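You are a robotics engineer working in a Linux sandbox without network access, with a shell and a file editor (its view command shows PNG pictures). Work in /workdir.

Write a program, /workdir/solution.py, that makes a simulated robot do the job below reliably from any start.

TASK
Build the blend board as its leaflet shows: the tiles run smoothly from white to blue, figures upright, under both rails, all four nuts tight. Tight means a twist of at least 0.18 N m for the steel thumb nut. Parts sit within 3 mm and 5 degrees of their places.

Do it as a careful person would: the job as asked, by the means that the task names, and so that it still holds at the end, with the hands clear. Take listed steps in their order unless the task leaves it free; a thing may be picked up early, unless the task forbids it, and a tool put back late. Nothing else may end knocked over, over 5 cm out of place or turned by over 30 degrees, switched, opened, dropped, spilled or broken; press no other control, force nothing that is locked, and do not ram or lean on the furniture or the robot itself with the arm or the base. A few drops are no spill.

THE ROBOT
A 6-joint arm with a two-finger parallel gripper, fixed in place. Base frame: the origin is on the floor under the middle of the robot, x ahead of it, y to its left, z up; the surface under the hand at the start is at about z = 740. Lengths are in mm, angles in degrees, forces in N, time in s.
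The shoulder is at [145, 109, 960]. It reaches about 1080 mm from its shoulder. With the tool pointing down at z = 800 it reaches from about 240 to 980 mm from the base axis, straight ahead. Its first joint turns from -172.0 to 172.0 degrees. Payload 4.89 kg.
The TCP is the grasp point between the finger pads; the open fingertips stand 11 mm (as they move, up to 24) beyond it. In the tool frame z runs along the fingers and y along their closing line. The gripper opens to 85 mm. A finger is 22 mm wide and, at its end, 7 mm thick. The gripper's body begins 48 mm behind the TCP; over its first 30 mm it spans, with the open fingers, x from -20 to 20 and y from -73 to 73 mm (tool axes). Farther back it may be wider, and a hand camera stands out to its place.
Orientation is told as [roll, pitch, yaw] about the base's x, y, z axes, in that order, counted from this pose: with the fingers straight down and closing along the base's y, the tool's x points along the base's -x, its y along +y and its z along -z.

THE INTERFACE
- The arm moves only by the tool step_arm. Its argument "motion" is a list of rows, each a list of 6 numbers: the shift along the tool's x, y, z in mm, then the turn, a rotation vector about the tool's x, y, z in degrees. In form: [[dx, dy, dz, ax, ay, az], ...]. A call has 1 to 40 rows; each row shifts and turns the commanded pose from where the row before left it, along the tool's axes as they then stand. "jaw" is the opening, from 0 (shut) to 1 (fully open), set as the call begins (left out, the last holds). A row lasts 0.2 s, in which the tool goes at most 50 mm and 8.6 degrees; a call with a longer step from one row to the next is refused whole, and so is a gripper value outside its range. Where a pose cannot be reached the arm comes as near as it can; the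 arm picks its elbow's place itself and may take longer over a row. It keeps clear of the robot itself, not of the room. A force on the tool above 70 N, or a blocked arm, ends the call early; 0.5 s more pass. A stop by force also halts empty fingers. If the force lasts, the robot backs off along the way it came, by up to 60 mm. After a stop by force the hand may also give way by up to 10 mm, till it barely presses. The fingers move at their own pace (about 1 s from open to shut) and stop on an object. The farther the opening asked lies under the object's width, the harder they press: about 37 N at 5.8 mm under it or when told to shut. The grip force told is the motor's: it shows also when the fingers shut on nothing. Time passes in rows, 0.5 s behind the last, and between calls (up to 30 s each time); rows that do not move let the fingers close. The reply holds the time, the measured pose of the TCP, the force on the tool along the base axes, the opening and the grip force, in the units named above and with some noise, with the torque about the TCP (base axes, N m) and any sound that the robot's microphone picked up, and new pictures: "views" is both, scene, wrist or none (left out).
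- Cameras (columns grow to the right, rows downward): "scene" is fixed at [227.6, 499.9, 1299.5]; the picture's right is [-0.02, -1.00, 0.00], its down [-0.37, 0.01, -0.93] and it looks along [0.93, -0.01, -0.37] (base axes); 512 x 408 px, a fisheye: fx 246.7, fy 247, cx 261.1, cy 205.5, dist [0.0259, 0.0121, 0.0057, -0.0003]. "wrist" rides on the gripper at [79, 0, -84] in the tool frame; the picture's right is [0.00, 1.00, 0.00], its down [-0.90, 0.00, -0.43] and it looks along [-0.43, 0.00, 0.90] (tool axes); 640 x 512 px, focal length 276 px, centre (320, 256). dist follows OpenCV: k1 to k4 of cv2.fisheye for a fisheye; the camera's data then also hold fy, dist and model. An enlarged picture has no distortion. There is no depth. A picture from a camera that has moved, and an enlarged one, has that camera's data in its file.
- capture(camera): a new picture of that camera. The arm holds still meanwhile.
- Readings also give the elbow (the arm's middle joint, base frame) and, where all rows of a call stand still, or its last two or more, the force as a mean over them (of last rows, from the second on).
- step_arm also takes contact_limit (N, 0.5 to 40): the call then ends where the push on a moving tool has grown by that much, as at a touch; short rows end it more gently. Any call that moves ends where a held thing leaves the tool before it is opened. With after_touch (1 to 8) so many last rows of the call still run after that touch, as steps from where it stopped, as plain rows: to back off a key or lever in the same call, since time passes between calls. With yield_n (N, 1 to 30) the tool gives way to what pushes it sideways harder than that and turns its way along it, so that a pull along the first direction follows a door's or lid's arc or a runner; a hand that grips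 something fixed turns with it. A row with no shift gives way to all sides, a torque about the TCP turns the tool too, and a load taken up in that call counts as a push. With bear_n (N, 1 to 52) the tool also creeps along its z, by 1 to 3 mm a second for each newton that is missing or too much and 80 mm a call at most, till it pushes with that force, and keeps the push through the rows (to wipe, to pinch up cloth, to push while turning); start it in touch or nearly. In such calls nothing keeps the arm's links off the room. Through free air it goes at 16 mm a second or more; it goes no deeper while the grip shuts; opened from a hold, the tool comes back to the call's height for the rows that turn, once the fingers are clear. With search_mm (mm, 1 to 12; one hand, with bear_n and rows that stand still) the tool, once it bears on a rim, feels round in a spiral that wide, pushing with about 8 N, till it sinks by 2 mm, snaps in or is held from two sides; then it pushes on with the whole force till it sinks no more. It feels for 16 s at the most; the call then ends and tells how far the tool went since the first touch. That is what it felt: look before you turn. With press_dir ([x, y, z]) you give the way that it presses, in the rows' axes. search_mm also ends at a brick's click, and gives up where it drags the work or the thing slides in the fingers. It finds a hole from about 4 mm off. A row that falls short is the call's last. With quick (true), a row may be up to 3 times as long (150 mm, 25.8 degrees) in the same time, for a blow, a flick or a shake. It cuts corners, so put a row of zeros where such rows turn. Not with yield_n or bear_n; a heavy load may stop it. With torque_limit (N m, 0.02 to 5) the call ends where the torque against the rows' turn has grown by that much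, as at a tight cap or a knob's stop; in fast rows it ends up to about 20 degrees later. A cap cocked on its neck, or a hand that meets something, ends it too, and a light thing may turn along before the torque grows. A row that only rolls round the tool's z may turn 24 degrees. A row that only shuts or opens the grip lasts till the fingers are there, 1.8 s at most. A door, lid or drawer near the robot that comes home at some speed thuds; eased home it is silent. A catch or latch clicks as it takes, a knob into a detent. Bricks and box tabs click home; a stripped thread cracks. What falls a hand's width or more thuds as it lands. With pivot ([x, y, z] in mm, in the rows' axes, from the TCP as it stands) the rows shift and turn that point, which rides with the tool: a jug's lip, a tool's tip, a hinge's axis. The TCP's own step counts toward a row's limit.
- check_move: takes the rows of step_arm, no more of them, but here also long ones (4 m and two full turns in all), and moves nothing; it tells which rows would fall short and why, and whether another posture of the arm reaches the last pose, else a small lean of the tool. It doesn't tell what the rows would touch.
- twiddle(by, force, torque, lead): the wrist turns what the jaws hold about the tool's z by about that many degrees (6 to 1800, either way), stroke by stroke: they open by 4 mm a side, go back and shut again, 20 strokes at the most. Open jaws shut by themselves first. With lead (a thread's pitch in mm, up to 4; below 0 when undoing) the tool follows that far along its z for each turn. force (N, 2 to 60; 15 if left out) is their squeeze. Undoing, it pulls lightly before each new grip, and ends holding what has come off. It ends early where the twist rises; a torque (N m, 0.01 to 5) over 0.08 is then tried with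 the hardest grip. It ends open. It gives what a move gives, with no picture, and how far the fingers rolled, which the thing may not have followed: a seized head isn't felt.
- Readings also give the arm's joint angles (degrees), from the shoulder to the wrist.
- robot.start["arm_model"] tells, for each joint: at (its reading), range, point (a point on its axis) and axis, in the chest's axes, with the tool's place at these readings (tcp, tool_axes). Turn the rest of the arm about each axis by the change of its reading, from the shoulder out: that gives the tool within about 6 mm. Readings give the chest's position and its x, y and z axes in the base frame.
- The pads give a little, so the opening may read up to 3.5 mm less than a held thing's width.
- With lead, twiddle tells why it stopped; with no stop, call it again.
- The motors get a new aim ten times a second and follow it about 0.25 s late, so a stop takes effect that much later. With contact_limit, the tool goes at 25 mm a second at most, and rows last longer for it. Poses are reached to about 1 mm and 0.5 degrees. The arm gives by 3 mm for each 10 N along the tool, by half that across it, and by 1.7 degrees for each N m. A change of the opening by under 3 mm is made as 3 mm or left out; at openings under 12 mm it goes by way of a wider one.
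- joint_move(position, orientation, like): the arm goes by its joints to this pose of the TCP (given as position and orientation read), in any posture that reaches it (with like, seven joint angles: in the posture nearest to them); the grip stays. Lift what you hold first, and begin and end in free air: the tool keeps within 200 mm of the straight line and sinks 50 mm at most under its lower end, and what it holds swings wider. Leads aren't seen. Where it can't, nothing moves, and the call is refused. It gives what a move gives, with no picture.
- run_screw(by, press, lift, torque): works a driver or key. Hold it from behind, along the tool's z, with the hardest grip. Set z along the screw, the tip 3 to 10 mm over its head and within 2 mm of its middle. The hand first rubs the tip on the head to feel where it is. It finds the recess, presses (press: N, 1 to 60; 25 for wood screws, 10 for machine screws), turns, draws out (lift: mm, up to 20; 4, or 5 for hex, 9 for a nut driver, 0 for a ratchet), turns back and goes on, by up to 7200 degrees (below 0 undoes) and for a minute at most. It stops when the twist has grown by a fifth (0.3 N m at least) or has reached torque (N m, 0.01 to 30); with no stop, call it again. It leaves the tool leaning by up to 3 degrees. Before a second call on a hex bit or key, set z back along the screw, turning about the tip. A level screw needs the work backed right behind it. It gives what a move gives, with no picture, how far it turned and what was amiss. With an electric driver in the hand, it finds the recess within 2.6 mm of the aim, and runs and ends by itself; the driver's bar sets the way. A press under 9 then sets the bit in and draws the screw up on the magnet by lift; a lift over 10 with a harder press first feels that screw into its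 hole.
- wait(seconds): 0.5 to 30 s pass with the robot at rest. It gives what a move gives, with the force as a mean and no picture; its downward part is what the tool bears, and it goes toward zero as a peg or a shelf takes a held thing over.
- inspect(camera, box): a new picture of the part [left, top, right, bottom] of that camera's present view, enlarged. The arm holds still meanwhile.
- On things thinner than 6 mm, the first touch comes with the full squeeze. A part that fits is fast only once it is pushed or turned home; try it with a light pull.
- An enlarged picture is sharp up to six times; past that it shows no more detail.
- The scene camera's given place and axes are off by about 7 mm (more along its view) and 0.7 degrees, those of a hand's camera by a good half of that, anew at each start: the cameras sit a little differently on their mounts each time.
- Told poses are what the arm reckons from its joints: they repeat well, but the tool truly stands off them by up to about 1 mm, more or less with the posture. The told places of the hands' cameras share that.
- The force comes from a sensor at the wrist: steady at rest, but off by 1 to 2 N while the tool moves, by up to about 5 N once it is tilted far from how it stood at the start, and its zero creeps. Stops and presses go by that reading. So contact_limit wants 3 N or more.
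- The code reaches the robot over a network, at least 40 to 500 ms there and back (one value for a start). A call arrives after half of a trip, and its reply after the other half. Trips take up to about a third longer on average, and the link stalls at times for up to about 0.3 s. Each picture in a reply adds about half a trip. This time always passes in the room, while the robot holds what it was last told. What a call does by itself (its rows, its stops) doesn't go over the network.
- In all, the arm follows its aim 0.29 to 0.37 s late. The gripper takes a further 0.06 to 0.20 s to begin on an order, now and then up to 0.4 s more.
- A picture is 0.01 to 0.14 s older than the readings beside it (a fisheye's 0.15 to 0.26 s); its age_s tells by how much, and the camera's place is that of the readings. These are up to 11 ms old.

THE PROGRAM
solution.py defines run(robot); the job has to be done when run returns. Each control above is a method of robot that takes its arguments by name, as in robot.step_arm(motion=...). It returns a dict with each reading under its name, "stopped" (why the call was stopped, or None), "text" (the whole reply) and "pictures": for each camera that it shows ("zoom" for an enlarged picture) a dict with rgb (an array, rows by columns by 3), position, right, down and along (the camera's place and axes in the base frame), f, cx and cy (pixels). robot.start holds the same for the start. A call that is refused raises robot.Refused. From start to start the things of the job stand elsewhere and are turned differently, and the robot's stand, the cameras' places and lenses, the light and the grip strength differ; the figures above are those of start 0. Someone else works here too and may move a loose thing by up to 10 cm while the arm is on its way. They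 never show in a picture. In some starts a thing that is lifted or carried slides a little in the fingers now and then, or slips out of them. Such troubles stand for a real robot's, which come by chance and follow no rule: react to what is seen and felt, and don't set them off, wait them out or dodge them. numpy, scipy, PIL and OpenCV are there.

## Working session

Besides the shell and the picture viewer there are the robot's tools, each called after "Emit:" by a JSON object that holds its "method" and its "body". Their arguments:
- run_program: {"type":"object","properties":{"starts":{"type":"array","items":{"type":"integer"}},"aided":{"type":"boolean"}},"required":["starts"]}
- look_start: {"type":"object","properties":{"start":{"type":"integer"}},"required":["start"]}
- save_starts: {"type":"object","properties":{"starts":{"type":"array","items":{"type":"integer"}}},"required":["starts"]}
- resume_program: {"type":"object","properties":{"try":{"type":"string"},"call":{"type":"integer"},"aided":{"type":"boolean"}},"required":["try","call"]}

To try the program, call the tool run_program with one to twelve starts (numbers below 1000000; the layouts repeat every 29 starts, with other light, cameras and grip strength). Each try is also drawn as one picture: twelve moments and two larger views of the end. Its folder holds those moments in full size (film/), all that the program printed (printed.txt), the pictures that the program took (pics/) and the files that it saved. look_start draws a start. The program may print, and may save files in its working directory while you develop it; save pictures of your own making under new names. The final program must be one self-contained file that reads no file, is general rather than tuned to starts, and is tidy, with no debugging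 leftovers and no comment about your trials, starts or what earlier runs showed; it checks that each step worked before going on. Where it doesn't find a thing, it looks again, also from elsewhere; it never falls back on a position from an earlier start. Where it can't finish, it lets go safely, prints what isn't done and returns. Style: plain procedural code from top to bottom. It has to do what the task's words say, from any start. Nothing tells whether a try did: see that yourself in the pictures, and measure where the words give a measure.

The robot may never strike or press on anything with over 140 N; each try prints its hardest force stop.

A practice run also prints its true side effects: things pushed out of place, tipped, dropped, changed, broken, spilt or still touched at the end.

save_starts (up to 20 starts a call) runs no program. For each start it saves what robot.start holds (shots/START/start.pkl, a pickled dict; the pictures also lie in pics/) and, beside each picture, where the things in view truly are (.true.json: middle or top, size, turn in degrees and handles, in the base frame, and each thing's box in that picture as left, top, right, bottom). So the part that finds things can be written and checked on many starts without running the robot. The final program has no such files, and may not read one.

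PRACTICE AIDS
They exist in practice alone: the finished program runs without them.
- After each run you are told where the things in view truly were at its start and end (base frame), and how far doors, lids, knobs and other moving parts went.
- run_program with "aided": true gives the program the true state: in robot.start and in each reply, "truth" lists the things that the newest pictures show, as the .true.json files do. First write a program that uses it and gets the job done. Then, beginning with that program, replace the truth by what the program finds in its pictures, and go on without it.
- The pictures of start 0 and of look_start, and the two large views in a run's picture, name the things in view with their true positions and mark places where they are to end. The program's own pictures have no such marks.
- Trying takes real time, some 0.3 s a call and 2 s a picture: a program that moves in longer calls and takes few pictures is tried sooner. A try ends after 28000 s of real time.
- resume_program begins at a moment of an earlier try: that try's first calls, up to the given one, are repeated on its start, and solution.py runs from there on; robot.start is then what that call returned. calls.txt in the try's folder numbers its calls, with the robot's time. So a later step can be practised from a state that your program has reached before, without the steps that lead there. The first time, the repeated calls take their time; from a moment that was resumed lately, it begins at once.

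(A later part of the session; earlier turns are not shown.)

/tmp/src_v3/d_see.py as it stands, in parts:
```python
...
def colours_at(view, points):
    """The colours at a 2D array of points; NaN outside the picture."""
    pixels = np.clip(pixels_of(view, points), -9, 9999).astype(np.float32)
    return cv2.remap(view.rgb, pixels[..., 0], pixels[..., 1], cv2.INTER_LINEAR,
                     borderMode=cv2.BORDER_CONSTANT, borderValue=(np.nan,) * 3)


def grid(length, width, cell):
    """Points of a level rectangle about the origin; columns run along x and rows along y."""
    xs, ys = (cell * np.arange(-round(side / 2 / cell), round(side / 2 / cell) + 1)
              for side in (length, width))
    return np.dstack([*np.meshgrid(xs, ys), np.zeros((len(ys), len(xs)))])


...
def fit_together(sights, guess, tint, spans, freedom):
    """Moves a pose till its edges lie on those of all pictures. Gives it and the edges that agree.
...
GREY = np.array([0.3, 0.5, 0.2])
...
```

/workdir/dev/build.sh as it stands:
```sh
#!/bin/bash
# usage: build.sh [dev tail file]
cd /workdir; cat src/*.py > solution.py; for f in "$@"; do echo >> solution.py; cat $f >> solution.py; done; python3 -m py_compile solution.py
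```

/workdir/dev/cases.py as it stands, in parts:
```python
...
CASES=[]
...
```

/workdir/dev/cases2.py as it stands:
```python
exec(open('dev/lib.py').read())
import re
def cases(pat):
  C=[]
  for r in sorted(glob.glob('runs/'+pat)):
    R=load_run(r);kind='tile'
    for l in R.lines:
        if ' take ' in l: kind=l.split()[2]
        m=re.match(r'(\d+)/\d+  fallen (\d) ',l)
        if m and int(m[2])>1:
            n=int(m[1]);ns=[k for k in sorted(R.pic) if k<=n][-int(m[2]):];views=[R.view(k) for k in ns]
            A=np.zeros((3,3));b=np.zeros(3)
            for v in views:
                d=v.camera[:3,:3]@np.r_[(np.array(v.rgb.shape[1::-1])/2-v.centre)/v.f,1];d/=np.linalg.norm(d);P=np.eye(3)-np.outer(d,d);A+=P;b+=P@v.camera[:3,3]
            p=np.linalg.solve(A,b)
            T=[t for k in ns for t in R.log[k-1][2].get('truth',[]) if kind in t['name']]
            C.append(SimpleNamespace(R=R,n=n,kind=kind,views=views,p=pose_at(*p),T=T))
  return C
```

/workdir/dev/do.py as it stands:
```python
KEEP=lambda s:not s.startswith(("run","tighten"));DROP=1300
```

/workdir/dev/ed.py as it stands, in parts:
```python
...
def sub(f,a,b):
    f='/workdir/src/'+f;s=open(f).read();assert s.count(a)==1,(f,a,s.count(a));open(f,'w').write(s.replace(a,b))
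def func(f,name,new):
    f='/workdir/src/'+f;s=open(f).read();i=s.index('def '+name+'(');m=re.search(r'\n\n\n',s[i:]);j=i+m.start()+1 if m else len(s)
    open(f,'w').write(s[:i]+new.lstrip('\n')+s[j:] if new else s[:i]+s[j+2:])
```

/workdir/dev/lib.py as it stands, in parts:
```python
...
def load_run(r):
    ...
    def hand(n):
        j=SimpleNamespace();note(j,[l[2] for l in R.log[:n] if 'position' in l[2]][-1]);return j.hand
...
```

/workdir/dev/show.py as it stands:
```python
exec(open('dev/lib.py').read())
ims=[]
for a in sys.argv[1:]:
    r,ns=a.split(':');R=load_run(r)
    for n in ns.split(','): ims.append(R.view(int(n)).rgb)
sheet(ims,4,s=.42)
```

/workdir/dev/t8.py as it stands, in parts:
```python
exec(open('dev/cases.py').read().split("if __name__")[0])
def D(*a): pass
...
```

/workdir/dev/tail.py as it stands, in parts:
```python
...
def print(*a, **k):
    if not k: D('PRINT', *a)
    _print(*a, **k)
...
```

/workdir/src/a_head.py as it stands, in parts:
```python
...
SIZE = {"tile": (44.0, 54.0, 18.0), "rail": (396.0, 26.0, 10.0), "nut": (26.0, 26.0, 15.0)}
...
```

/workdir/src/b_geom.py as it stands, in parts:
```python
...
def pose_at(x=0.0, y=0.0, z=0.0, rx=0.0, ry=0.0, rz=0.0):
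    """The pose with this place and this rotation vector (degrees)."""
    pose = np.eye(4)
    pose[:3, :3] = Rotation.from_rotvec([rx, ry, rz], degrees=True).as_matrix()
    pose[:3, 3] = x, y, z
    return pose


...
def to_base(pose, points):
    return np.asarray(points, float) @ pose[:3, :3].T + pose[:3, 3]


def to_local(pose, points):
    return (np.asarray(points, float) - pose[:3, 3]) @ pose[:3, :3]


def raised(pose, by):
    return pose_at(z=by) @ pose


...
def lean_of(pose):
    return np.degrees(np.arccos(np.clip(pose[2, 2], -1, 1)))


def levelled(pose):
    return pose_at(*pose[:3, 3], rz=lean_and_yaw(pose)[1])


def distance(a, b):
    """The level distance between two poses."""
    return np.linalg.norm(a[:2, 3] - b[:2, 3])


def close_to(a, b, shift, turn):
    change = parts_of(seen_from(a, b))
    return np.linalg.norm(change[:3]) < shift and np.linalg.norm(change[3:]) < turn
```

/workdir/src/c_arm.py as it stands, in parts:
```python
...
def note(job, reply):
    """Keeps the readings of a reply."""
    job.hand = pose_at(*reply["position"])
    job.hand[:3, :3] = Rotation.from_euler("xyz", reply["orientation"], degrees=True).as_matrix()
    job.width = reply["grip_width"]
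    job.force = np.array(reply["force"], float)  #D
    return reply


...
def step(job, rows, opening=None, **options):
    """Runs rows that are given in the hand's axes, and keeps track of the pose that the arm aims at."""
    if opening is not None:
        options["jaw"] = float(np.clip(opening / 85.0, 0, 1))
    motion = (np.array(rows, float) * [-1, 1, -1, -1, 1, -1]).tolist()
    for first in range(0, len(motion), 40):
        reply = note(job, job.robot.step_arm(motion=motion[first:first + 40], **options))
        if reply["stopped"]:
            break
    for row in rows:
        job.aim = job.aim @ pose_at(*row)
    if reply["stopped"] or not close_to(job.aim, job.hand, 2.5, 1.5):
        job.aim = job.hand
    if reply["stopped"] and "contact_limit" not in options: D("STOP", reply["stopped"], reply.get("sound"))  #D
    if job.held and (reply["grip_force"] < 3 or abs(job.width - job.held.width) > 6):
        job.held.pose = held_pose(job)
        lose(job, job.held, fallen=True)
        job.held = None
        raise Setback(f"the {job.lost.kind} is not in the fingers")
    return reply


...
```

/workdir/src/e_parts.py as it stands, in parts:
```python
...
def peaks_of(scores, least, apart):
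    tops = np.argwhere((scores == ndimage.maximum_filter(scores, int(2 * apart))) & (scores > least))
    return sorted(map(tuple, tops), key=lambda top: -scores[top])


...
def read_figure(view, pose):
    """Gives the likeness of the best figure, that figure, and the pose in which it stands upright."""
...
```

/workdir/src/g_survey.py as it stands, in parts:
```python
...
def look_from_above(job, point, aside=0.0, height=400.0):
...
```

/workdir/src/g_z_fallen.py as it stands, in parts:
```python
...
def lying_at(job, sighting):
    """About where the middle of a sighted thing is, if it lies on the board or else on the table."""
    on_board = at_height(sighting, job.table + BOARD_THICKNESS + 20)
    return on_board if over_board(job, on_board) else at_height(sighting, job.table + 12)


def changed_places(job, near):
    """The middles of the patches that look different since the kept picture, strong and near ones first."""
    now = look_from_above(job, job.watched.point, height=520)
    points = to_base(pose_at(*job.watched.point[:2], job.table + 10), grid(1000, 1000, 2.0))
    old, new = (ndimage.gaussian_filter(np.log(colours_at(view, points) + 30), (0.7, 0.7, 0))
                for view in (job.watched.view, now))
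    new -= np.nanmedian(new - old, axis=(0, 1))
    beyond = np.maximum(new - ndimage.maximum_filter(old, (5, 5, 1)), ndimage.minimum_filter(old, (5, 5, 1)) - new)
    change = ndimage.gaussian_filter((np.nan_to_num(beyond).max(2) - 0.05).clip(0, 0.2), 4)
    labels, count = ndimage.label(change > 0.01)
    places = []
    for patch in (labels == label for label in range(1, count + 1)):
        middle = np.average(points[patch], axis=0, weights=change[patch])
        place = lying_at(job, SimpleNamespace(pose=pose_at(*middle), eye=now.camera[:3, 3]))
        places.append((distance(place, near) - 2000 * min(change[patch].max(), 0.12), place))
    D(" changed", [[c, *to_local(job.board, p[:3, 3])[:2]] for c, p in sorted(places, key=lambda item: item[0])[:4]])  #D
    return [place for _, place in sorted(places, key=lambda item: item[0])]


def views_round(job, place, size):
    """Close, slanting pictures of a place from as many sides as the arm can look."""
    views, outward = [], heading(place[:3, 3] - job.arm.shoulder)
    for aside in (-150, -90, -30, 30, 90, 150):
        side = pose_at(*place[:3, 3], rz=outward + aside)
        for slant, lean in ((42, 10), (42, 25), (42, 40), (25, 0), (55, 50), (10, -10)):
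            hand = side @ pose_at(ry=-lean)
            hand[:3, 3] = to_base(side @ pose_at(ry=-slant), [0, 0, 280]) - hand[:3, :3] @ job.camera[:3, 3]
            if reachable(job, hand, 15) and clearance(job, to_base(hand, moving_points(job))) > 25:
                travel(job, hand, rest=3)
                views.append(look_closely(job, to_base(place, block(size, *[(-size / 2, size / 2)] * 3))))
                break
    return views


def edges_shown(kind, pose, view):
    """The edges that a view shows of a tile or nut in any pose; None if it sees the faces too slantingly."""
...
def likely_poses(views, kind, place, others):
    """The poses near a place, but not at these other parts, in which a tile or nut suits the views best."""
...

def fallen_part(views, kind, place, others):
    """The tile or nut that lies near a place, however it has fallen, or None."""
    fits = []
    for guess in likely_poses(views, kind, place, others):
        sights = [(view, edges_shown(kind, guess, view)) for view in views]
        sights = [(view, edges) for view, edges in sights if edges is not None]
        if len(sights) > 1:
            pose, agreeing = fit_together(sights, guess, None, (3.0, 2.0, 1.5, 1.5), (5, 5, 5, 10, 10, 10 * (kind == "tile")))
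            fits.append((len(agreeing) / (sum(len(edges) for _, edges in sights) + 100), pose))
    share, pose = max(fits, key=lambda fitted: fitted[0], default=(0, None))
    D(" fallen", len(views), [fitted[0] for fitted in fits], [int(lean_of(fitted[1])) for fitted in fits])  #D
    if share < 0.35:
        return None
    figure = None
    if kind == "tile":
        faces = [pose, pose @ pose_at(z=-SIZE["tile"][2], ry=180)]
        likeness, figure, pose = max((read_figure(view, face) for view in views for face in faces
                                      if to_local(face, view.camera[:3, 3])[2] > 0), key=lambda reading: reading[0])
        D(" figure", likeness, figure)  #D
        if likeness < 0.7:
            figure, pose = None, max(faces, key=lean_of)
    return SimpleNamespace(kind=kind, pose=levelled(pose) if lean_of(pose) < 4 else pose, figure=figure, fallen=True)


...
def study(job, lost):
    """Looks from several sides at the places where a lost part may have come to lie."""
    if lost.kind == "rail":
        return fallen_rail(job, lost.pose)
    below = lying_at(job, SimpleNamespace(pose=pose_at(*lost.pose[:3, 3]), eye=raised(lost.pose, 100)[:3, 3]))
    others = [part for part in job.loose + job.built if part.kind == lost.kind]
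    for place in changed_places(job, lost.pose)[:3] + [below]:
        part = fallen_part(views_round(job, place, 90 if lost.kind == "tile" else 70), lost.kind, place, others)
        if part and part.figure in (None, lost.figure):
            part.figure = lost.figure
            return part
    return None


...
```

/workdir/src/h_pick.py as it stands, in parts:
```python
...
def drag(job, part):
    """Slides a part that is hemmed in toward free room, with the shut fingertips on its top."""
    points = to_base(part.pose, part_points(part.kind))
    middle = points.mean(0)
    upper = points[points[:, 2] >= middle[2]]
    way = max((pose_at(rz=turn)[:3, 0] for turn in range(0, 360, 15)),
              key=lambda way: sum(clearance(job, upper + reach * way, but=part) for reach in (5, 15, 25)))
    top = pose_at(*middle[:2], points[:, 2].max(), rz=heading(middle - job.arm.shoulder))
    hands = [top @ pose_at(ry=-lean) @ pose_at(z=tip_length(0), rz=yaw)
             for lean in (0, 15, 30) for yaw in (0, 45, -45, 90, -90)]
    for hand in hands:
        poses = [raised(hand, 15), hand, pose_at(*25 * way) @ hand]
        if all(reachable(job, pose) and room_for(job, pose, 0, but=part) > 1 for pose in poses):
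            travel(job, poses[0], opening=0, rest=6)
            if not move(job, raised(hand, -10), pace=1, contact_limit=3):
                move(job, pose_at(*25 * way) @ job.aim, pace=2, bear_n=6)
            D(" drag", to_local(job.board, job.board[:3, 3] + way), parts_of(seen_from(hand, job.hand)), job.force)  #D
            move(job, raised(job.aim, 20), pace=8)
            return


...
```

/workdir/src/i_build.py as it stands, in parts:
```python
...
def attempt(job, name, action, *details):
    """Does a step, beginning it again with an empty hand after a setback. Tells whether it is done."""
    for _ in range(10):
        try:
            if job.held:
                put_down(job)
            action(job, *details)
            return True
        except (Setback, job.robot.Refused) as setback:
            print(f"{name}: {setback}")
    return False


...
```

```bash
cd /workdir && cat > /tmp/e.py <<'E'
import sys; sys.path.insert(0,'dev')
from ed import *
func('g_z_fallen.py','changed_places','''
def changed_places(job, lost):
    """Where a lost part may lie: what looks different since the kept picture, and the place where it was lost."""
    now = look_from_above(job, job.watched.point, height=520)
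    points = to_base(pose_at(*job.watched.point[:2], job.table + 10), grid(1000, 1000, 2.0))
    old, new = (ndimage.gaussian_filter(np.log(colours_at(view, points) + 30), (0.7, 0.7, 0))
                for view in (job.watched.view, now))
    new -= np.nanmedian(new - old, axis=(0, 1))
    beyond = np.maximum(new - ndimage.maximum_filter(old, (5, 5, 1)), ndimage.minimum_filter(old, (5, 5, 1)) - new)
    length = SIZE[lost.kind][0]
    change = ndimage.gaussian_filter((np.nan_to_num(beyond).max(2) - 0.05).clip(0, 0.2), length / 6)
    sightings = [(min(change[top], 0.12), SimpleNamespace(pose=pose_at(*points[top]), eye=now.camera[:3, 3]))
                 for top in peaks_of(change, 0.01, length / 3)]
    sightings.append((0.03, SimpleNamespace(pose=pose_at(*lost.pose[:3, 3]), eye=raised(lost.pose, 100)[:3, 3])))
    places = [(strength, lying_at(job, sighting)) for strength, sighting in sightings]
    places.sort(key=lambda item: distance(item[1], lost.pose) - 2000 * item[0])
    D(" changed", [[c, *to_local(job.board, p[:3, 3])[:2]] for c, p in places[:4]])  #D
    return [place for _, place in places]
''')
sub('g_z_fallen.py','''    below = lying_at(job, SimpleNamespace(pose=pose_at(*lost.pose[:3, 3]), eye=raised(lost.pose, 100)[:3, 3]))
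''','')
sub('g_z_fallen.py','changed_places(job, lost.pose)[:3] + [below]','changed_places(job, lost)[:5]')
sub('g_z_fallen.py','''    for aside in (-150, -90, -30, 30, 90, 150):
''','''    for aside in (-150, -90, -30, 30, 90, 150, 60, -60, 0):
        if len(views) == 6:
            break
''')
func('g_z_fallen.py','fallen_part','''
def fallen_tile(views, pose):
    """The tile whose outline has this pose. One of its faces must show a figure, or else be the plain underside."""
    faces = [pose, pose @ pose_at(z=-SIZE["tile"][2], ry=180)]
    sights = [(view, face) for view in views for face in faces if to_local(face, view.camera[:3, 3])[2] > 40]
    likeness, figure, upright = max((read_figure(*sight) for sight in sights), key=lambda reading: reading[0])
    if likeness > 0.7:
        return SimpleNamespace(kind="tile", pose=upright, figure=figure, fallen=True)
    spreads = [np.nanstd(np.log(colours_at(view, to_base(face, grid(36, 46, 2.0))) @ GREY + 20))
               for view, face in sights]
    D(" figure", likeness, figure, np.median(spreads))  #D
    if np.median(spreads) < 0.12:
        return SimpleNamespace(kind="tile", pose=max(faces, key=lean_of), figure=None, fallen=True)
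    return None


def fallen_part(views, kind, place, others):
    """The tile or nut that lies near a place, however it has fallen, or None."""
    fits, freedom = [], (5, 5, 5, 10, 10, 10 if kind == "tile" else 0)
    for guess in likely_poses(views, kind, place, others) if views else ():
        sights = [(view, edges_shown(kind, guess, view)) for view in views]
        sights = [(view, edges) for view, edges in sights if edges is not None]
        if len(sights) > 1:
            pose, agreeing = fit_together(sights, guess, None, (3.0, 2.0, 1.5, 1.5), freedom)
            fits.append((len(agreeing) / (sum(len(edges) for _, edges in sights) + 250), pose))
    share, pose = max(fits, key=lambda fitted: fitted[0], default=(0, None))
    D(" fallen", len(views), share, share and lean_of(pose))  #D
    if share < 0.27:
        return None
    if lean_of(pose) < 4:
        pose = levelled(pose)
    if kind == "tile":
        return fallen_tile(views, pose)
    return SimpleNamespace(kind=kind, pose=pose, figure=None, fallen=True)
''')
sub('h_pick.py','upper = points[points[:, 2] >= middle[2]]','upper = points[points[:, 2] > points[:, 2].min() + 5]')
sub('i_build.py','for _ in range(10):\n        try','for _ in range(15):\n        try')
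E
python3 /tmp/e.py; cat > dev/t14.py <<'E'
exec(open('dev/cases2.py').read())
L=[]
def D(*a): L.append(' '.join(str(round(float(x),2)) if not isinstance(x,str) else x for x in a))
for c in cases(sys.argv[1])[int(sys.argv[2])::2]:
    if len(sys.argv)>3 and c.n not in eval(sys.argv[3]): continue
    others=[SimpleNamespace(pose=pose_at(*t['centre'])@pose_at(z=9)) for t in c.T if t['tilt']==0 and abs(t['centre'][2]-771)<1 and np.linalg.norm(t['centre'][:2]-c.p[:2,3])>20]
    L.clear();p=fallen_part(c.views,c.kind,c.p,others);o=None
    if p: mid=to_base(p.pose,[0,0,-9]);t=min(c.T,key=lambda t:np.linalg.norm(mid-t['centre']));o=(p.figure,round(lean_of(p.pose)),t['tilt'],int(np.linalg.norm(mid-t['centre'])))
    print(c.R.dir[-2:],c.n,*L,o,flush=True)
E
N="[282,298,318,354,375,388,397,410,473,507,530,349,371,380,557]"; (python3 dev/t14.py '016*1[26]' 0 $N > /tmp/o1 & python3 dev/t14.py '016*1[26]' 1 $N > /tmp/o2; wait; cat /tmp/o1 /tmp/o2 | sort)
cat > dev/t6.py <<'E'
exec(open('dev/cases.py').read())
def D(*a): pass
for i,c in enumerate(CASES):
    R=c.R;caps=[n for n in R.pic if R.log[n-1][0]=='capture' and n<c.n0 and close_to(R.hand(n),R.hand(c.n0),8,3)]
    old,now=R.view(caps[-1]),R.view(c.n0);j=R.job
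    w=now.camera[:3,:3]@[0,(170-256)/276,1];pt=now.camera[:3,3]+w*(740-now.camera[2,3])/w[2]
    j.watched=SimpleNamespace(point=pt,view=old);look_from_above=lambda *a,**k:now
    n=max(int(l.split('/')[0]) for l in R.lines if 'not in the' in l and int(l.split('/')[0])<c.n0)
    P=changed_places(j,SimpleNamespace(kind=c.kind,pose=R.hand(n)))
    d=[int(np.abs((p[:3,3]-c.t['centre'])[:2]).max()) for p in P[:5]]
    print(c.kind[0],int(np.argmin(d)),min(d),end='; ')
E
python3 dev/t6.py
```

```text
12 282  fallen 4.0 0.2 30.34 None
12 298  fallen 4.0 0.28 40.71  figure 0.25 35.0 0.04 (None, 139, 0, 86)
12 318  fallen 6.0 0.26 59.71 None
12 354  fallen 6.0 0.34 89.29 (95, 89, 90, 2)
12 375  fallen 6.0 0.2 59.76 None
12 388  fallen 6.0 0.22 19.55 None
12 397  fallen 4.0 0.27 48.62  figure 0.29 20.0 0.04 (None, 131, 0, 85)
12 410  fallen 6.0 0.38 90.67 (95, 89, 90, 2)
12 473  fallen 6.0 0.24 10.89 None
12 507  fallen 6.0 0.61 0.27  figure 0.27 5.0 0.03 (None, 180, 180, 1)
12 530  fallen 6.0 0.59 0.26  figure 0.25 95.0 0.02 (None, 180, 180, 2)
16 349  fallen 2.0 0.41 24.55 (95, 25, 24, 1)
16 371  fallen 6.0 0.23 32.63 None
16 380  fallen 4.0 0.15 61.13 None
16 557  fallen 6.0 0.2 17.25 None
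t 0 1; t 0 1; t 1 7; t 0 5; n 0 8; n 0 5; n 1 0; t 0 4; t 0 1; t 0 7; t 1 0; n 1 0; n 0 3; n 0 15; n 1 0; t 0 8; t 0 1; t 0 1; t 0 3; n 1 0; n 0 1; n 0 5; n 0 6; t 0 7; t 0 4; t 0 3; t 0 1; n 1 1; n 0 3; n 0 4; n 0 4; t 1 14; t 2 1; t 0 1; t 0 2; n 0 0; n 1 1; n 0 4; n 1 1; 
```

```bash
cd /workdir && sed -i 's/if share < 0.27:/if share < 0.3:/' src/g_z_fallen.py && echo 'KEEP=lambda s:True;DROP=0' > dev/do.py && dev/build.sh dev/tail.py dev/do.py
```

```text
(no output)
```

Emit:
{"method": "run_program", "body": {"starts": [25,9,6,20,5,24], "aided": true}}

```text
start 25: the program ran to its end; ended at 1913 s after 616 calls; force stops 0; side effects: none; picture: runs/017_start25/film.png
truly, at the start (base frame, mm): blend board middle [653.0, 238.0, 772.0], turned -88.0 degrees; canvas tile middle [505.0, -114.0, 749.0], turned 127.0 degrees; canvas tile middle [487.0, 372.0, 749.0], turned -9.0 degrees; canvas tile middle [461.0, 53.0, 749.0], turned 116.0 degrees; canvas tile middle [736.0, 582.0, 749.0], turned -51.0 degrees; canvas tile middle [719.0, -95.0, 749.0], turned 153.0 degrees; canvas tile middle [646.0, 531.0, 749.0], turned 101.0 degrees; canvas tile middle [476.0, 562.0, 749.0], turned 40.0 degrees; clamp rail middle [763.0, 166.0, 745.0], turned -91.0 degrees; clamp rail middle [550.0, 240.0, 745.0], turned -90.0 degrees; steel thumb nut middle [745.0, 510.0, 747.0], turned 131.0 degrees; steel thumb nut middle [501.0, 233.0, 747.0], turned -88.0 degrees; steel thumb nut middle [956.0, 50.0, 747.0], turned -71.0 degrees; steel thumb nut middle [634.0, -129.0, 747.0], turned 141.0 degrees
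truly, at the end (base frame, mm): blend board middle [652.0, 238.0, 772.0], turned -88.0 degrees; canvas tile middle [653.0, 380.0, 771.0], turned -88.0 degrees; canvas tile middle [655.0, 333.0, 771.0], turned -88.0 degrees; canvas tile middle [657.0, 286.0, 771.0], turned -88.0 degrees; canvas tile middle [659.0, 238.0, 771.0], turned -88.0 degrees; canvas tile middle [661.0, 192.0, 771.0], turned -88.0 degrees; canvas tile middle [663.0, 145.0, 771.0], turned -88.0 degrees; canvas tile middle [664.0, 97.0, 771.0], turned -88.0 degrees; clamp rail middle [695.0, 240.0, 785.0], turned -88.0 degrees; clamp rail middle [622.0, 237.0, 785.0], turned -88.0 degrees; steel thumb nut middle [687.0, 422.0, 798.0], turned 88.0 degrees; steel thumb nut middle [615.0, 419.0, 798.0], turned -177.0 degrees; steel thumb nut middle [630.0, 55.0, 798.0], turned -135.0 degrees; steel thumb nut middle [702.0, 58.0, 798.0], turned 146.0 degrees; blend board leaflet middle [936.0, 303.0, 873.0], turned -88.0 degrees
lay the 50% tile: the tile is not where it was
nut 1 holds a twist of 0.25 N m.
nut 2 holds a twist of 0.25 N m.
nut 3 holds a twist of 0.24 N m.
nut 4 holds a twist of 0.25 N m.
The blend board is built.

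start 9: the program ran to its end; ended at 1604 s after 586 calls; force stops 0; side effects: none; picture: runs/017_start9/film.png
truly, at the start (base frame, mm): blend board middle [804.0, -26.0, 772.0], turned -90.0 degrees; canvas tile middle [930.0, -349.0, 749.0], turned 98.0 degrees; canvas tile middle [490.0, 168.0, 749.0], turned 133.0 degrees; canvas tile middle [701.0, -365.0, 749.0], turned -1.0 degrees; canvas tile middle [1026.0, 290.0, 749.0], turned -16.0 degrees; canvas tile middle [837.0, -338.0, 749.0], turned 50.0 degrees; canvas tile middle [783.0, 340.0, 749.0], turned 41.0 degrees; canvas tile middle [837.0, 229.0, 749.0], turned 91.0 degrees; clamp rail middle [931.0, -48.0, 745.0], turned 94.0 degrees; clamp rail middle [659.0, 15.0, 745.0], turned 101.0 degrees; steel thumb nut middle [519.0, 260.0, 747.0], turned 32.0 degrees; steel thumb nut middle [773.0, 240.0, 747.0], turned 51.0 degrees; steel thumb nut middle [928.0, -283.0, 747.0], turned -42.0 degrees
truly, at the end (base frame, mm): blend board middle [803.0, -26.0, 772.0], turned -90.0 degrees; canvas tile middle [810.0, 116.0, 771.0], turned -90.0 degrees; canvas tile middle [810.0, 68.0, 771.0], turned -90.0 degrees; canvas tile middle [810.0, 21.0, 771.0], turned -90.0 degrees; canvas tile middle [810.0, -26.0, 771.0], turned -90.0 degrees; canvas tile middle [810.0, -73.0, 771.0], turned -90.0 degrees; canvas tile middle [810.0, -119.0, 771.0], turned -90.0 degrees; canvas tile middle [811.0, -167.0, 771.0], turned -90.0 degrees; clamp rail middle [846.0, -26.0, 785.0], turned 90.0 degrees; clamp rail middle [774.0, -26.0, 785.0], turned 90.0 degrees; steel thumb nut middle [774.0, 156.0, 798.0], turned -10.0 degrees; steel thumb nut middle [846.0, 156.0, 798.0], turned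 -41.0 degrees; steel thumb nut middle [847.0, -208.0, 798.0], turned -74.0 degrees; steel thumb nut middle [775.0, -208.0, 798.0], turned -8.0 degrees; blend board leaflet middle [1114.0, 2.0, 873.0], turned -92.0 degrees
nut 1 holds a twist of 0.26 N m.
nut 2 holds a twist of 0.28 N m.
nut 3 holds a twist of 0.27 N m.
nut 4 holds a twist of 0.27 N m.
The blend board is built.

start 6: the program ran to its end; ended at 1977 s after 659 calls; force stops 0; side effects: none; picture: runs/017_start6/film.png
truly, at the start (base frame, mm): blend board middle [813.0, -60.0, 772.0], turned -90.0 degrees; canvas tile middle [1038.0, -315.0, 749.0], turned -150.0 degrees; canvas tile middle [855.0, 210.0, 749.0], turned -108.0 degrees; canvas tile middle [793.0, -395.0, 749.0], turned 142.0 degrees; canvas tile middle [568.0, 59.0, 749.0], turned 98.0 degrees; canvas tile middle [685.0, -325.0, 749.0], turned 114.0 degrees; canvas tile middle [1023.0, 242.0, 749.0], turned -39.0 degrees; canvas tile middle [772.0, 243.0, 749.0], turned -54.0 degrees; clamp rail middle [911.0, -35.0, 745.0], turned -90.0 degrees; clamp rail middle [699.0, 4.0, 745.0], turned 89.0 degrees; steel thumb nut middle [702.0, 262.0, 747.0], turned 45.0 degrees; steel thumb nut middle [643.0, 66.0, 747.0], turned -145.0 degrees; steel thumb nut middle [587.0, -66.0, 747.0], turned 14.0 degrees; steel thumb nut middle [646.0, -210.0, 747.0], turned 144.0 degrees
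truly, at the end (base frame, mm): blend board middle [812.0, -60.0, 772.0], turned -90.0 degrees; canvas tile middle [819.0, 80.0, 771.0], turned -90.0 degrees; canvas tile middle [819.0, 33.0, 771.0], turned -90.0 degrees; canvas tile middle [819.0, -14.0, 771.0], turned -90.0 degrees; canvas tile middle [819.0, -60.0, 771.0], turned -90.0 degrees; canvas tile middle [819.0, -107.0, 771.0], turned -90.0 degrees; canvas tile middle [819.0, -154.0, 771.0], turned -90.0 degrees; canvas tile middle [819.0, -201.0, 771.0], turned -90.0 degrees; clamp rail middle [855.0, -60.0, 785.0], turned -90.0 degrees; clamp rail middle [784.0, -61.0, 785.0], turned 90.0 degrees; steel thumb nut middle [855.0, 122.0, 798.0], turned 8.0 degrees; steel thumb nut middle [783.0, 122.0, 798.0], turned -179.0 degrees; steel thumb nut middle [783.0, -242.0, 798.0], turned 10.0 degrees; steel thumb nut middle [855.0, -242.0, 798.0], turned 148.0 degrees; blend board leaflet middle [1117.0, -49.0, 873.0], turned -91.0 degrees
lay the 35% tile: the fingers did not get round the tile
lay the 50% tile: the tile is not in the fingers
lay the front rail: the rail does not go over its studs
lay the front rail: the rail does not go over its studs
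nut 1 holds a twist of 0.26 N m.
nut 2 holds a twist of 0.26 N m.
nut 3 holds a twist of 0.29 N m.
nut 4 holds a twist of 0.30 N m.
The blend board is built.

start 20: the program ran to its end; ended at 2102 s after 695 calls; force stops 0; side effects: none; picture: runs/017_start20/film.png
truly, at the start (base frame, mm): blend board middle [815.0, -39.0, 772.0], turned -90.0 degrees; canvas tile middle [976.0, -406.0, 749.0], turned -13.0 degrees; canvas tile middle [708.0, 221.0, 749.0], turned -83.0 degrees; canvas tile middle [832.0, -384.0, 749.0], turned -91.0 degrees; canvas tile middle [882.0, 246.0, 749.0], turned 125.0 degrees; canvas tile middle [493.0, -274.0, 749.0], turned -18.0 degrees; canvas tile middle [557.0, 274.0, 749.0], turned -34.0 degrees; canvas tile middle [985.0, 183.0, 749.0], turned 50.0 degrees; clamp rail middle [927.0, -103.0, 745.0], turned -93.0 degrees; clamp rail middle [637.0, -35.0, 745.0], turned 96.0 degrees; steel thumb nut middle [1073.0, 166.0, 747.0], turned 140.0 degrees; steel thumb nut middle [780.0, 212.0, 747.0], turned -114.0 degrees; steel thumb nut middle [873.0, -304.0, 747.0], turned 106.0 degrees; steel thumb nut middle [666.0, -311.0, 747.0], turned -56.0 degrees
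truly, at the end (base frame, mm): blend board middle [815.0, -39.0, 772.0], turned -90.0 degrees; canvas tile middle [821.0, 102.0, 771.0], turned -90.0 degrees; canvas tile middle [821.0, 56.0, 771.0], turned -90.0 degrees; canvas tile middle [821.0, 8.0, 771.0], turned -90.0 degrees; canvas tile middle [822.0, -38.0, 771.0], turned -90.0 degrees; canvas tile middle [822.0, -86.0, 771.0], turned -90.0 degrees; canvas tile middle [823.0, -133.0, 771.0], turned -90.0 degrees; canvas tile middle [822.0, -180.0, 771.0], turned -90.0 degrees; clamp rail middle [858.0, -38.0, 785.0], turned -90.0 degrees; clamp rail middle [785.0, -39.0, 785.0], turned 90.0 degrees; steel thumb nut middle [785.0, 143.0, 798.0], turned 116.0 degrees; steel thumb nut middle [857.0, 144.0, 798.0], turned 140.0 degrees; steel thumb nut middle [859.0, -220.0, 798.0], turned 135.0 degrees; steel thumb nut middle [787.0, -221.0, 798.0], turned 143.0 degrees; blend board leaflet middle [1100.0, -94.0, 873.0], turned -96.0 degrees
nut 1 holds a twist of 0.22 N m.
tighten nut 2: the twist has come to 0.20 N m only
nut 2 holds a twist of 0.22 N m.
nut 3 holds a twist of 0.20 N m.
nut 4 holds a twist of 0.21 N m.
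The blend board is built.

start 5: the program ran to its end; ended at 1660 s after 557 calls; force stops 0; side effects: none; picture: runs/017_start5/film.png
truly, at the start (base frame, mm): blend board middle [866.0, -44.0, 772.0], turned -95.0 degrees; canvas tile middle [639.0, -156.0, 749.0], turned -19.0 degrees; canvas tile middle [586.0, 79.0, 749.0], turned 107.0 degrees; canvas tile middle [1020.0, -305.0, 749.0], turned -64.0 degrees; canvas tile middle [600.0, 185.0, 749.0], turned -73.0 degrees; canvas tile middle [673.0, -45.0, 749.0], turned -52.0 degrees; canvas tile middle [653.0, 280.0, 749.0], turned -171.0 degrees; canvas tile middle [978.0, 261.0, 749.0], turned -159.0 degrees; clamp rail middle [996.0, -36.0, 745.0], turned -89.0 degrees; clamp rail middle [750.0, -85.0, 745.0], turned -89.0 degrees; steel thumb nut middle [687.0, 47.0, 747.0], turned -22.0 degrees; steel thumb nut middle [776.0, 224.0, 747.0], turned -148.0 degrees; steel thumb nut middle [672.0, -365.0, 747.0], turned -21.0 degrees; steel thumb nut middle [854.0, -381.0, 747.0], turned -126.0 degrees
truly, at the end (base frame, mm): blend board middle [865.0, -44.0, 772.0], turned -95.0 degrees; canvas tile middle [884.0, 96.0, 771.0], turned -95.0 degrees; canvas tile middle [879.0, 50.0, 771.0], turned -95.0 degrees; canvas tile middle [875.0, 2.0, 771.0], turned -95.0 degrees; canvas tile middle [872.0, -45.0, 771.0], turned -95.0 degrees; canvas tile middle [868.0, -92.0, 771.0], turned -95.0 degrees; canvas tile middle [864.0, -138.0, 771.0], turned -95.0 degrees; canvas tile middle [860.0, -185.0, 771.0], turned -95.0 degrees; clamp rail middle [909.0, -47.0, 785.0], turned -95.0 degrees; clamp rail middle [837.0, -41.0, 785.0], turned -95.0 degrees; steel thumb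 nut middle [851.0, 140.0, 798.0], turned -48.0 degrees; steel thumb nut middle [923.0, 134.0, 798.0], turned -144.0 degrees; steel thumb nut middle [822.0, -223.0, 798.0], turned -19.0 degrees; steel thumb nut middle [893.0, -229.0, 798.0], turned -134.0 degrees; blend board leaflet middle [1151.0, -5.0, 873.0], turned -86.0 degrees
lay the 50% tile: the tile is not where it was
nut 1 holds a twist of 0.30 N m.
nut 2 holds a twist of 0.31 N m.
nut 3 holds a twist of 0.31 N m.
nut 4 holds a twist of 0.28 N m.
The blend board is built.

start 24: the program ran to its end; ended at 1830 s after 617 calls; force stops 0; side effects: none; picture: runs/017_start24/film.png
truly, at the start (base frame, mm): blend board middle [860.0, 31.0, 772.0], turned -92.0 degrees; canvas tile middle [950.0, -282.0, 749.0], turned 161.0 degrees; canvas tile middle [907.0, 357.0, 749.0], turned -3.0 degrees; canvas tile middle [718.0, -247.0, 749.0], turned 15.0 degrees; canvas tile middle [764.0, 358.0, 749.0], turned -172.0 degrees; canvas tile middle [628.0, 63.0, 749.0], turned 18.0 degrees; canvas tile middle [649.0, 153.0, 749.0], turned -13.0 degrees; canvas tile middle [1057.0, 321.0, 749.0], turned 132.0 degrees; clamp rail middle [999.0, 62.0, 745.0], turned -95.0 degrees; clamp rail middle [744.0, 108.0, 745.0], turned -85.0 degrees; steel thumb nut middle [669.0, 290.0, 747.0], turned -66.0 degrees
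truly, at the end (base frame, mm): blend board middle [859.0, 31.0, 772.0], turned -92.0 degrees; canvas tile middle [872.0, 173.0, 771.0], turned -92.0 degrees; canvas tile middle [869.0, 125.0, 771.0], turned -92.0 degrees; canvas tile middle [868.0, 78.0, 771.0], turned -92.0 degrees; canvas tile middle [866.0, 32.0, 771.0], turned -92.0 degrees; canvas tile middle [864.0, -16.0, 771.0], turned -92.0 degrees; canvas tile middle [863.0, -63.0, 771.0], turned -92.0 degrees; canvas tile middle [861.0, -110.0, 771.0], turned -92.0 degrees; clamp rail middle [903.0, 30.0, 785.0], turned -92.0 degrees; clamp rail middle [831.0, 33.0, 785.0], turned -92.0 degrees; steel thumb nut middle [909.0, 212.0, 798.0], turned -46.0 degrees; steel thumb nut middle [837.0, 214.0, 798.0], turned -112.0 degrees; steel thumb nut middle [824.0, -150.0, 798.0], turned 113.0 degrees; steel thumb nut middle [896.0, -152.0, 798.0], turned -86.0 degrees; blend board leaflet middle [1158.0, 57.0, 873.0], turned -89.0 degrees
lay the front rail: the rail is not in the fingers
nut 1 holds a twist of 0.26 N m.
nut 2 holds a twist of 0.29 N m.
nut 3 holds a twist of 0.25 N m.
nut 4 holds a twist of 0.32 N m.
The blend board is built.
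```

```bash
cd /workdir; grep -h "twists" runs/017_start{20,25,6}/log.txt | sed 's/0\././g' | cut -c1-170; grep "twiddle" runs/017_start20/log.txt | cut -c1-110|head -12; cat > /tmp/c.py <<'E'
exec(open('dev/lib.py').read())
for r in sorted(glob.glob('runs/01[01267]_*')):
    try: R=load_run(r)
    except: continue
    g=[x[2]['grip_force'] for x in R.log if x[2].get('grip_force',0)>5 and abs(x[2]['grip_width']-26)<2]
    if g: print(r[5:].replace('_start',':'),np.percentile(g,[10,50,90]).round().astype(int),end='; ')
E
python3 /tmp/c.py; echo; awk '/take rail/{k++} k>=2' runs/017_start6/log.txt | head -42 | cut -c1-130
```

```text
539/1897  twists .04 [.18 .20 .17 .14 .10 .12 .09 .08 .06 -.03 .04 .13 .17 .22 .21 .23 .20 .20 .17 .08 .12 .09 .07] [4.80 7.10 -.20]
577/1947  twists .04 [.20 .18 .16 .13 .11 .10 .09 .07 .06 .04 -.03 .03 .11 .16 .22 .22 .15 .17 .16 .16 .13 .11 .10] [1.20 1.00 .10]
612/1991  twists .04 [.19 .20 .18 .15 .13 .12 .08 .09 .07 .03 .03 -.06 .06 .13 .19 .24 .22 .18 .15 .16 .14 .11 .09] [.60 .80 -.50]
650/2040  twists .04 [.15 .08 .11 .09 .07 .05 -.05 .00 .12 .13 .20 .23 .16 .17 .16 .15 .14 .12 .07 .03 .03 .00 -.02] [2.60 4.30 -.70]
688/2089  twists .03 [.18 .16 .13 .15 .10 .06 .06 -.00 .05 .10 .18 .21 .22 .22 .21 .17 .17 .16 .15 .11 .08 .07 .05] [.40 .30 .00]
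523/1772  twists .05 [.19 .16 .15 .11 .12 .10 .04 .10 .17 .21 .29 .23 .23 .23 .19 .17 .18 .16 .14 .14 .12 .11 .03] [.60 4.80 .10]
552/1815  twists .07 [.20 .16 .14 .14 .13 .11 .09 .04 .11 .17 .18 .29 .25 .23] [-.50 .20 .40]
590/1868  twists .07 [.11 .09 .08 .03 .08 .15 .20 .27 .24 .22 .20 .16 .17 .17 .13 .15 .11 .10 .07 .00 .09 .16 .21] [1.80 6.60 .10]
609/1900  twists .07 [.18 .23 .30 .22] [-.40 .00 .30]
587/1863  twists .01 [.14 .22 .27 .28] [-2.50 2.30 -.20]
611/1900  twists -.02 [.23 .25 .21 .17 .13 .10 .15 .26 .37] [-.10 .40 -.80]
634/1935  twists -.01 [.19 .12 .17 .11 .13 .22 .30 .36] [-.10 -.20 -1.10]
652/1965  twists -.02 [.28 .30 .34] [-.20 .30 -1.40]
369/756  twiddle None 360 4 38.3
372/823  twiddle None 1050 7 38.3
375/897  twiddle None 826 7 38.3
378/968  twiddle None 581 8 38.3
381/994  twiddle the twist at the wrist rose to the torque asked for 28.0 2 38.9
407/1059  twiddle None 360 3 38.3
410/1125  twiddle None 900 6 38.3
413/1190  twiddle None 900 6 38.3
416/1260  twiddle None 337 7 38.3
419/1276  twiddle the twist at the wrist rose to the torque asked for 1.00 2 38.3
460/1392  twiddle None 360 4 38.3
463/1459  twiddle None 1050 7 38.3
011:1 [26 26 27]; 011:11 [28 28 29]; 011:19 [36 36 36]; 011:22 [27 27 28]; 011:24 [28 36 36]; 011:5 [44 44 44]; 012:10 [29 29 29]; 012:3 [38 39 39]; 012:4 [31 31 32]; 012:5 [43 44 44]; 012:6 [34 34 35]; 012:7 [20 23 24]; 012:8 [36 36 36]; 012:9 [16 18 21]; 016:13 [33 33 33]; 016:16 [21 22 28]; 016:17 [36 36 36]; 016:27 [42 43 43]; 016:28 [20 22 26]; 017:20 [19 24 24]; 017:24 [28 36 37]; 017:25 [19 20 20]; 017:5 [43 44 45]; 017:6 [26 33 44]; 017:9 [16 24 27]; 
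370/778 take rail None [-63 -122 -12.7] tilt 0.00 lean 0.00 0.00 w 26.0 det 0 gap 18.8 [78 291]
375/793  floor 0.34 [-0.30 1.00 0.50]
377/797  shut 26.1
380/804  board [-0.18 -0.01 0.30 0.02] 179 106
382/807  refine [0.27 0.28 -0.18 0.08] 420
383/807  grip [0.00 0.50 3.61 0.00 -2.80 0.24] 0.83 1
386/814  rail [0 0] 1.14 [-0.17 0.32 0.01] 14.5 [-1.10 0.00 -0.80]
387/817 PRINT lay the front rail: the rail does not go over its studs
390/826  put down [-0.00 -300] 0.10 1.06 [-1.30 1.90 2.50]
395/838 take rail None [-0.00 -300 -12.8] tilt 0.00 lean 0.00 0.00 w 26.0 det 0 gap 25.1 [66 469]
400/852  floor 0.39 [-0.70 0.80 -0.20]
402/856  shut 26.1
405/864  board [-0.39 -0.18 0.09 -0.07] 179 103
407/867  refine [0.29 0.12 -0.17 0.06] 412
408/867  grip [0.00 0.27 1.91 0.00 -1.86 0.24] 0.82 1
415/881  rail [0 0] 1.68 [0.31 -0.15 -0.18] 13.5 [-0.10 0.10 0.40]
416/884 PRINT lay the front rail: the rail does not go over its studs
419/892  put down [0.00 -300] 0.10 0.63 [-0.40 1.20 0.00]
424/904 take rail None [0.00 -300 -12.7] tilt 0.00 lean 0.00 0.00 w 26.0 det 0 gap 25.2 [66 470]
429/918  floor 0.35 [-0.10 0.70 0.30]
431/922  shut 26.1
434/930  board [-0.01 -0.21 0.21 -0.06] 179 108
436/933  refine [-0.02 0.04 -0.03 0.08] 424
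437/933  grip [0.00 0.67 4.33 0.00 -2.90 0.22] 0.83 1
441/944  rail [0 0] 1.27 [0.10 0.11 -0.02] 1.01 [-0.20 0.50 0.40]
446/956 take nut None [-321 -118 -7.87] tilt 0.00 lean 0.00 0.00 w 26.0 det 0 gap 87 [-7.10 236]
450/963  sight [0.68 0.71] dz 0.56 miss 0.13
453/972  shut 26.1
456/978  board [-0.32 -0.17 0.19 -0.04] 179 85
458/980  refine [-0.10 0.04 -0.01 -0.01] 377
459/980  grip [0.27 -0.58 -0.12 0.00 0.16 0.00] 1.00 1
466/994  grip [0.40 -0.28 -0.07 0.00 -0.10 0.00] 1.00 1
466/994  nut [0 0] 1.55 [-0.03 0.13 -8.65 0.20 0.17 0.31] [-0.60 2.80 -0.50]
467/1024  twiddle None 360 4 38.3
468/1024  on stud 4.50 0.13 48
470/1093  twiddle None 1050 7 38.9
471/1093  on stud 2.36 0.12 42
473/1167  twiddle the twist at the wrist rose to the torque asked for 774 7 39.1
474/1167  on stud -0.84 0.00 48
478/1177 take nut None [151 -174 -8.05] tilt 0.00 lean 0.00 0.00 w 26.0 det 0 gap 62 [-2.27 307]
482/1184  sight [0.66 0.73] dz 0.12 miss 0.09
485/1193  shut 25.5
```

```bash
cd /workdir && for r in runs/01[01267]_*; do grep -B1 "  rail \[" $r/log.txt | grep -v '^--' | tr -d '[]' | awk -v r=${r#runs/0} '/grip/{g=$4" "$5" "$7" "$8" "$9} /rail/{printf "%s g %s | %s e %s %s %s > %s ;  ", r,g,$3,$6,$7,$8,$9; r=""} END{print ""}' | sed 's/_start/:/;s/0\././g'; done; python3 dev/show.py 017_start6:383,408,437,357; sed -i 's/sheet(ims,4,s=.42)/sheet(ims,int(os.environ.get("C",4)),s=float(os.environ.get("S",.42)))/; 1i import os' dev/show.py; C=2 S=.8 python3 dev/show.py 017_start6:383,362
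```

```text
11:1 g -.11 .03 -1.68 .06 .74 | 0 e -.16 .21 .04 > -.62 ;   g -.32 1.25 -.23 -.10 .77 | 0 e -.11 -.33 -.06 > .75 ;   g .12 .58 -.52 -.05 .78 | 1.20 e .05 -.05 -.04 > -.09 ;   g .04 .36 -.10 -.05 .80 | -1.20 e -.04 -.08 -.06 > .63 ;   g .56 1.09 2.60 -.26 .80 | 0 e -.09 -.02 .00 > -.02 ;   g .16 -.23 -1.80 .17 .78 | 0 e .10 .06 -.01 > .09 ;   g -.55 -.62 -1.60 .12 .74 | 2.50 e -.46 .08 .32 > -.37 ;   g -.06 1.19 -.67 -.10 .73 | -2.50 e -.18 .20 -.01 > .41 ;   g .29 2.88 -1.14 .16 .72 | 0 e -.07 -.23 .37 > -.09 ;   g -.20 .43 -1.64 .05 .76 | 0 e -.10 .02 .07 > -.49 ;   g .01 -1.55 -2.35 .10 .76 | 0 e .06 .42 .30 > -.19 ;   g .04 .48 -.91 -.09 .73 | 1.20 e .24 .06 .01 > -.36 ;   g .23 .09 .41 -.15 .67 | -1.20 e -.08 .40 -.31 > .40 ;   g -.24 -.66 -1.43 .04 .79 | 0 e .01 -.01 .05 > -.31 ;   g .06 -1.62 -1.82 .10 .76 | 0 e -.02 .23 .14 > .41 ;   g -.09 -.41 -1.37 .01 .74 | 2.50 e -.08 -.20 -.07 > -.12 ;   g .14 -.98 -1.31 .02 .71 | -2.50 e .63 -.24 -.20 > .54 ;   g .18 -1.10 -2.06 -.12 .77 | 0 e .19 .10 .07 > -.35 ;   g .13 .87 -.52 -.15 .72 | 0 e .24 -.01 -.07 > .75 ;  
11:11 g -.13 1.17 .85 -.08 .92 | 0 e .27 .05 .15 > .20 ;   g -.30 -.70 1.20 .10 .92 | 0 e -.00 .03 -.00 > -.11 ;  
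11:19 g .35 -.87 .66 .16 .85 | 0 e .08 -.18 -.01 > -.08 ;   g .40 1.53 1.39 -.05 .86 | 0 e -.04 .26 -.06 > .46 ;  
11:22 g .14 1.26 1.05 -.04 .74 | 0 e .06 -.07 .01 > -.23 ;   g .14 1.66 .73 -.02 .82 | 0 e -.11 -.03 -.06 > -.25 ;  
11:24 g .05 -2.34 .42 .35 .87 | 0 e -.29 .06 -.04 > .83 ;   g .13 .80 -.83 .04 .82 | 0 e .03 -.03 -.03 > .13 ;  
11:5 g .06 1.18 -1.73 -.03 .93 | 0 e -.08 .00 -.05 > -.30 ;  
12:10 g -1.00 -.67 -.31 .11 .88 | 0 e -.12 -.05 .04 > .36 ;   g -.89 -.29 .11 .01 .87 | 0 e .32 .19 .09 > .57 ;  
12:3 g -1.03 -.24 -.74 .20 .92 | 0 e .12 -.10 .09 > -.35 ;   g 1.26 -.21 -.44 -.08 .93 | 0 e .00 .36 -.06 > -.17 ;  
12:4 g -.76 -5.83 -.22 -.04 .96 | 0 e -.53 -.17 -.02 > 4.02 ;   g -1.00 -3.09 -.46 .08 .92 | 0 e .43 .00 -.08 > 2.21 ;  
12:5 g .40 -1.08 .73 .02 .89 | 0 e -.33 .07 .12 > 1.86 ;   g -.02 -.44 1.16 .04 .81 | 0 e -.18 -.33 -.06 > 1.09 ;  

12:7 g 1.32 -1.44 -.04 -.12 .99 | 0 e .18 -.21 .08 > .08 ;   g 1.13 -.69 .30 .08 .97 | 0 e -.15 -.28 -.07 > -.37 ;  
12:8 g .91 -1.32 .10 .06 .98 | 0 e .10 .10 -.03 > -.02 ;   g .69 -.84 .06 .19 .96 | 0 e .10 -.19 .04 > .54 ;  
12:9 g -.09 -.76 -1.60 .33 .77 | 0 e -.21 -.00 -.16 > .88 ;   g -.65 -.14 .81 .00 .89 | 0 e -.16 -.33 -.03 > .60 ;  

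16:13 g 1.04 -1.43 .87 .20 .87 | 0 e .18 -.14 -.10 > 1.94 ;   g 1.02 -1.46 -.00 -.19 .89 | 0 e .27 .44 .02 > .78 ;  
16:16 g .78 -.24 .76 -.02 .89 | 0 e .16 .06 -.12 > .36 ;   g -.66 -.58 .15 .11 .89 | 0 e -.20 -.15 .07 > .12 ;  
16:17 g .95 .39 -.30 .18 .86 | 0 e -.23 -.14 -.07 > .80 ;   g -.15 2.78 2.24 .26 .84 | 0 e -.13 .01 .06 > .69 ;  
16:27 g .88 .31 .14 -.03 .96 | 0 e -.29 -.37 -.13 > .46 ;   g -.99 -.43 .02 -.01 .90 | 0 e .00 -.30 -.06 > .16 ;  
16:28 g -.34 -2.85 -.43 -.01 .94 | 0 e -.50 .24 -.01 > .62 ;   g .71 .62 .17 .01 .82 | 0 e .12 .11 -.02 > .66 ;  
17:20 g .94 -.83 .34 .20 .86 | 0 e .23 -.11 .05 > -.05 ;   g -.97 -.69 .15 -.16 .92 | 0 e .26 -.18 -.08 > 2.40 ;  
17:24 g -1.67 1.99 -.42 -.11 .88 | 0 e .08 -.06 .03 > .31 ;   g .94 -2.85 -.26 -.12 .91 | 0 e -.10 -.11 -.03 > 3.93 ;  
17:25 g 1.23 -2.43 .68 .09 .89 | 0 e -.01 .35 .13 > 1.26 ;   g .89 -2.53 .65 .27 .89 | 0 e -.04 .35 .09 > .71 ;  
17:5 g .14 -1.60 .08 .02 .94 | 0 e -.04 .17 -.08 > 1.04 ;   g .04 -.99 .24 .06 .92 | 0 e .22 .21 -.14 > .88 ;  
17:6 g -.11 -.71 1.11 .03 .89 | 0 e .27 -.35 -.12 > .98 ;   g .50 3.61 -2.80 .24 .83 | 0 e -.17 .32 .01 > 14.5 ;   g .27 1.91 -1.86 .24 .82 | 0 e .31 -.15 -.18 > 13.5 ;   g .67 4.33 -2.90 .22 .83 | 0 e .10 .11 -.02 > 1.01 ;  
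17:9 g -.31 .45 -.02 -.07 .91 | 0 e .41 -.22 -.12 > .74 ;   g -.50 -1.45 .30 .08 .94 | 0 e .26 -.22 .03 > 1.00 ;  
```

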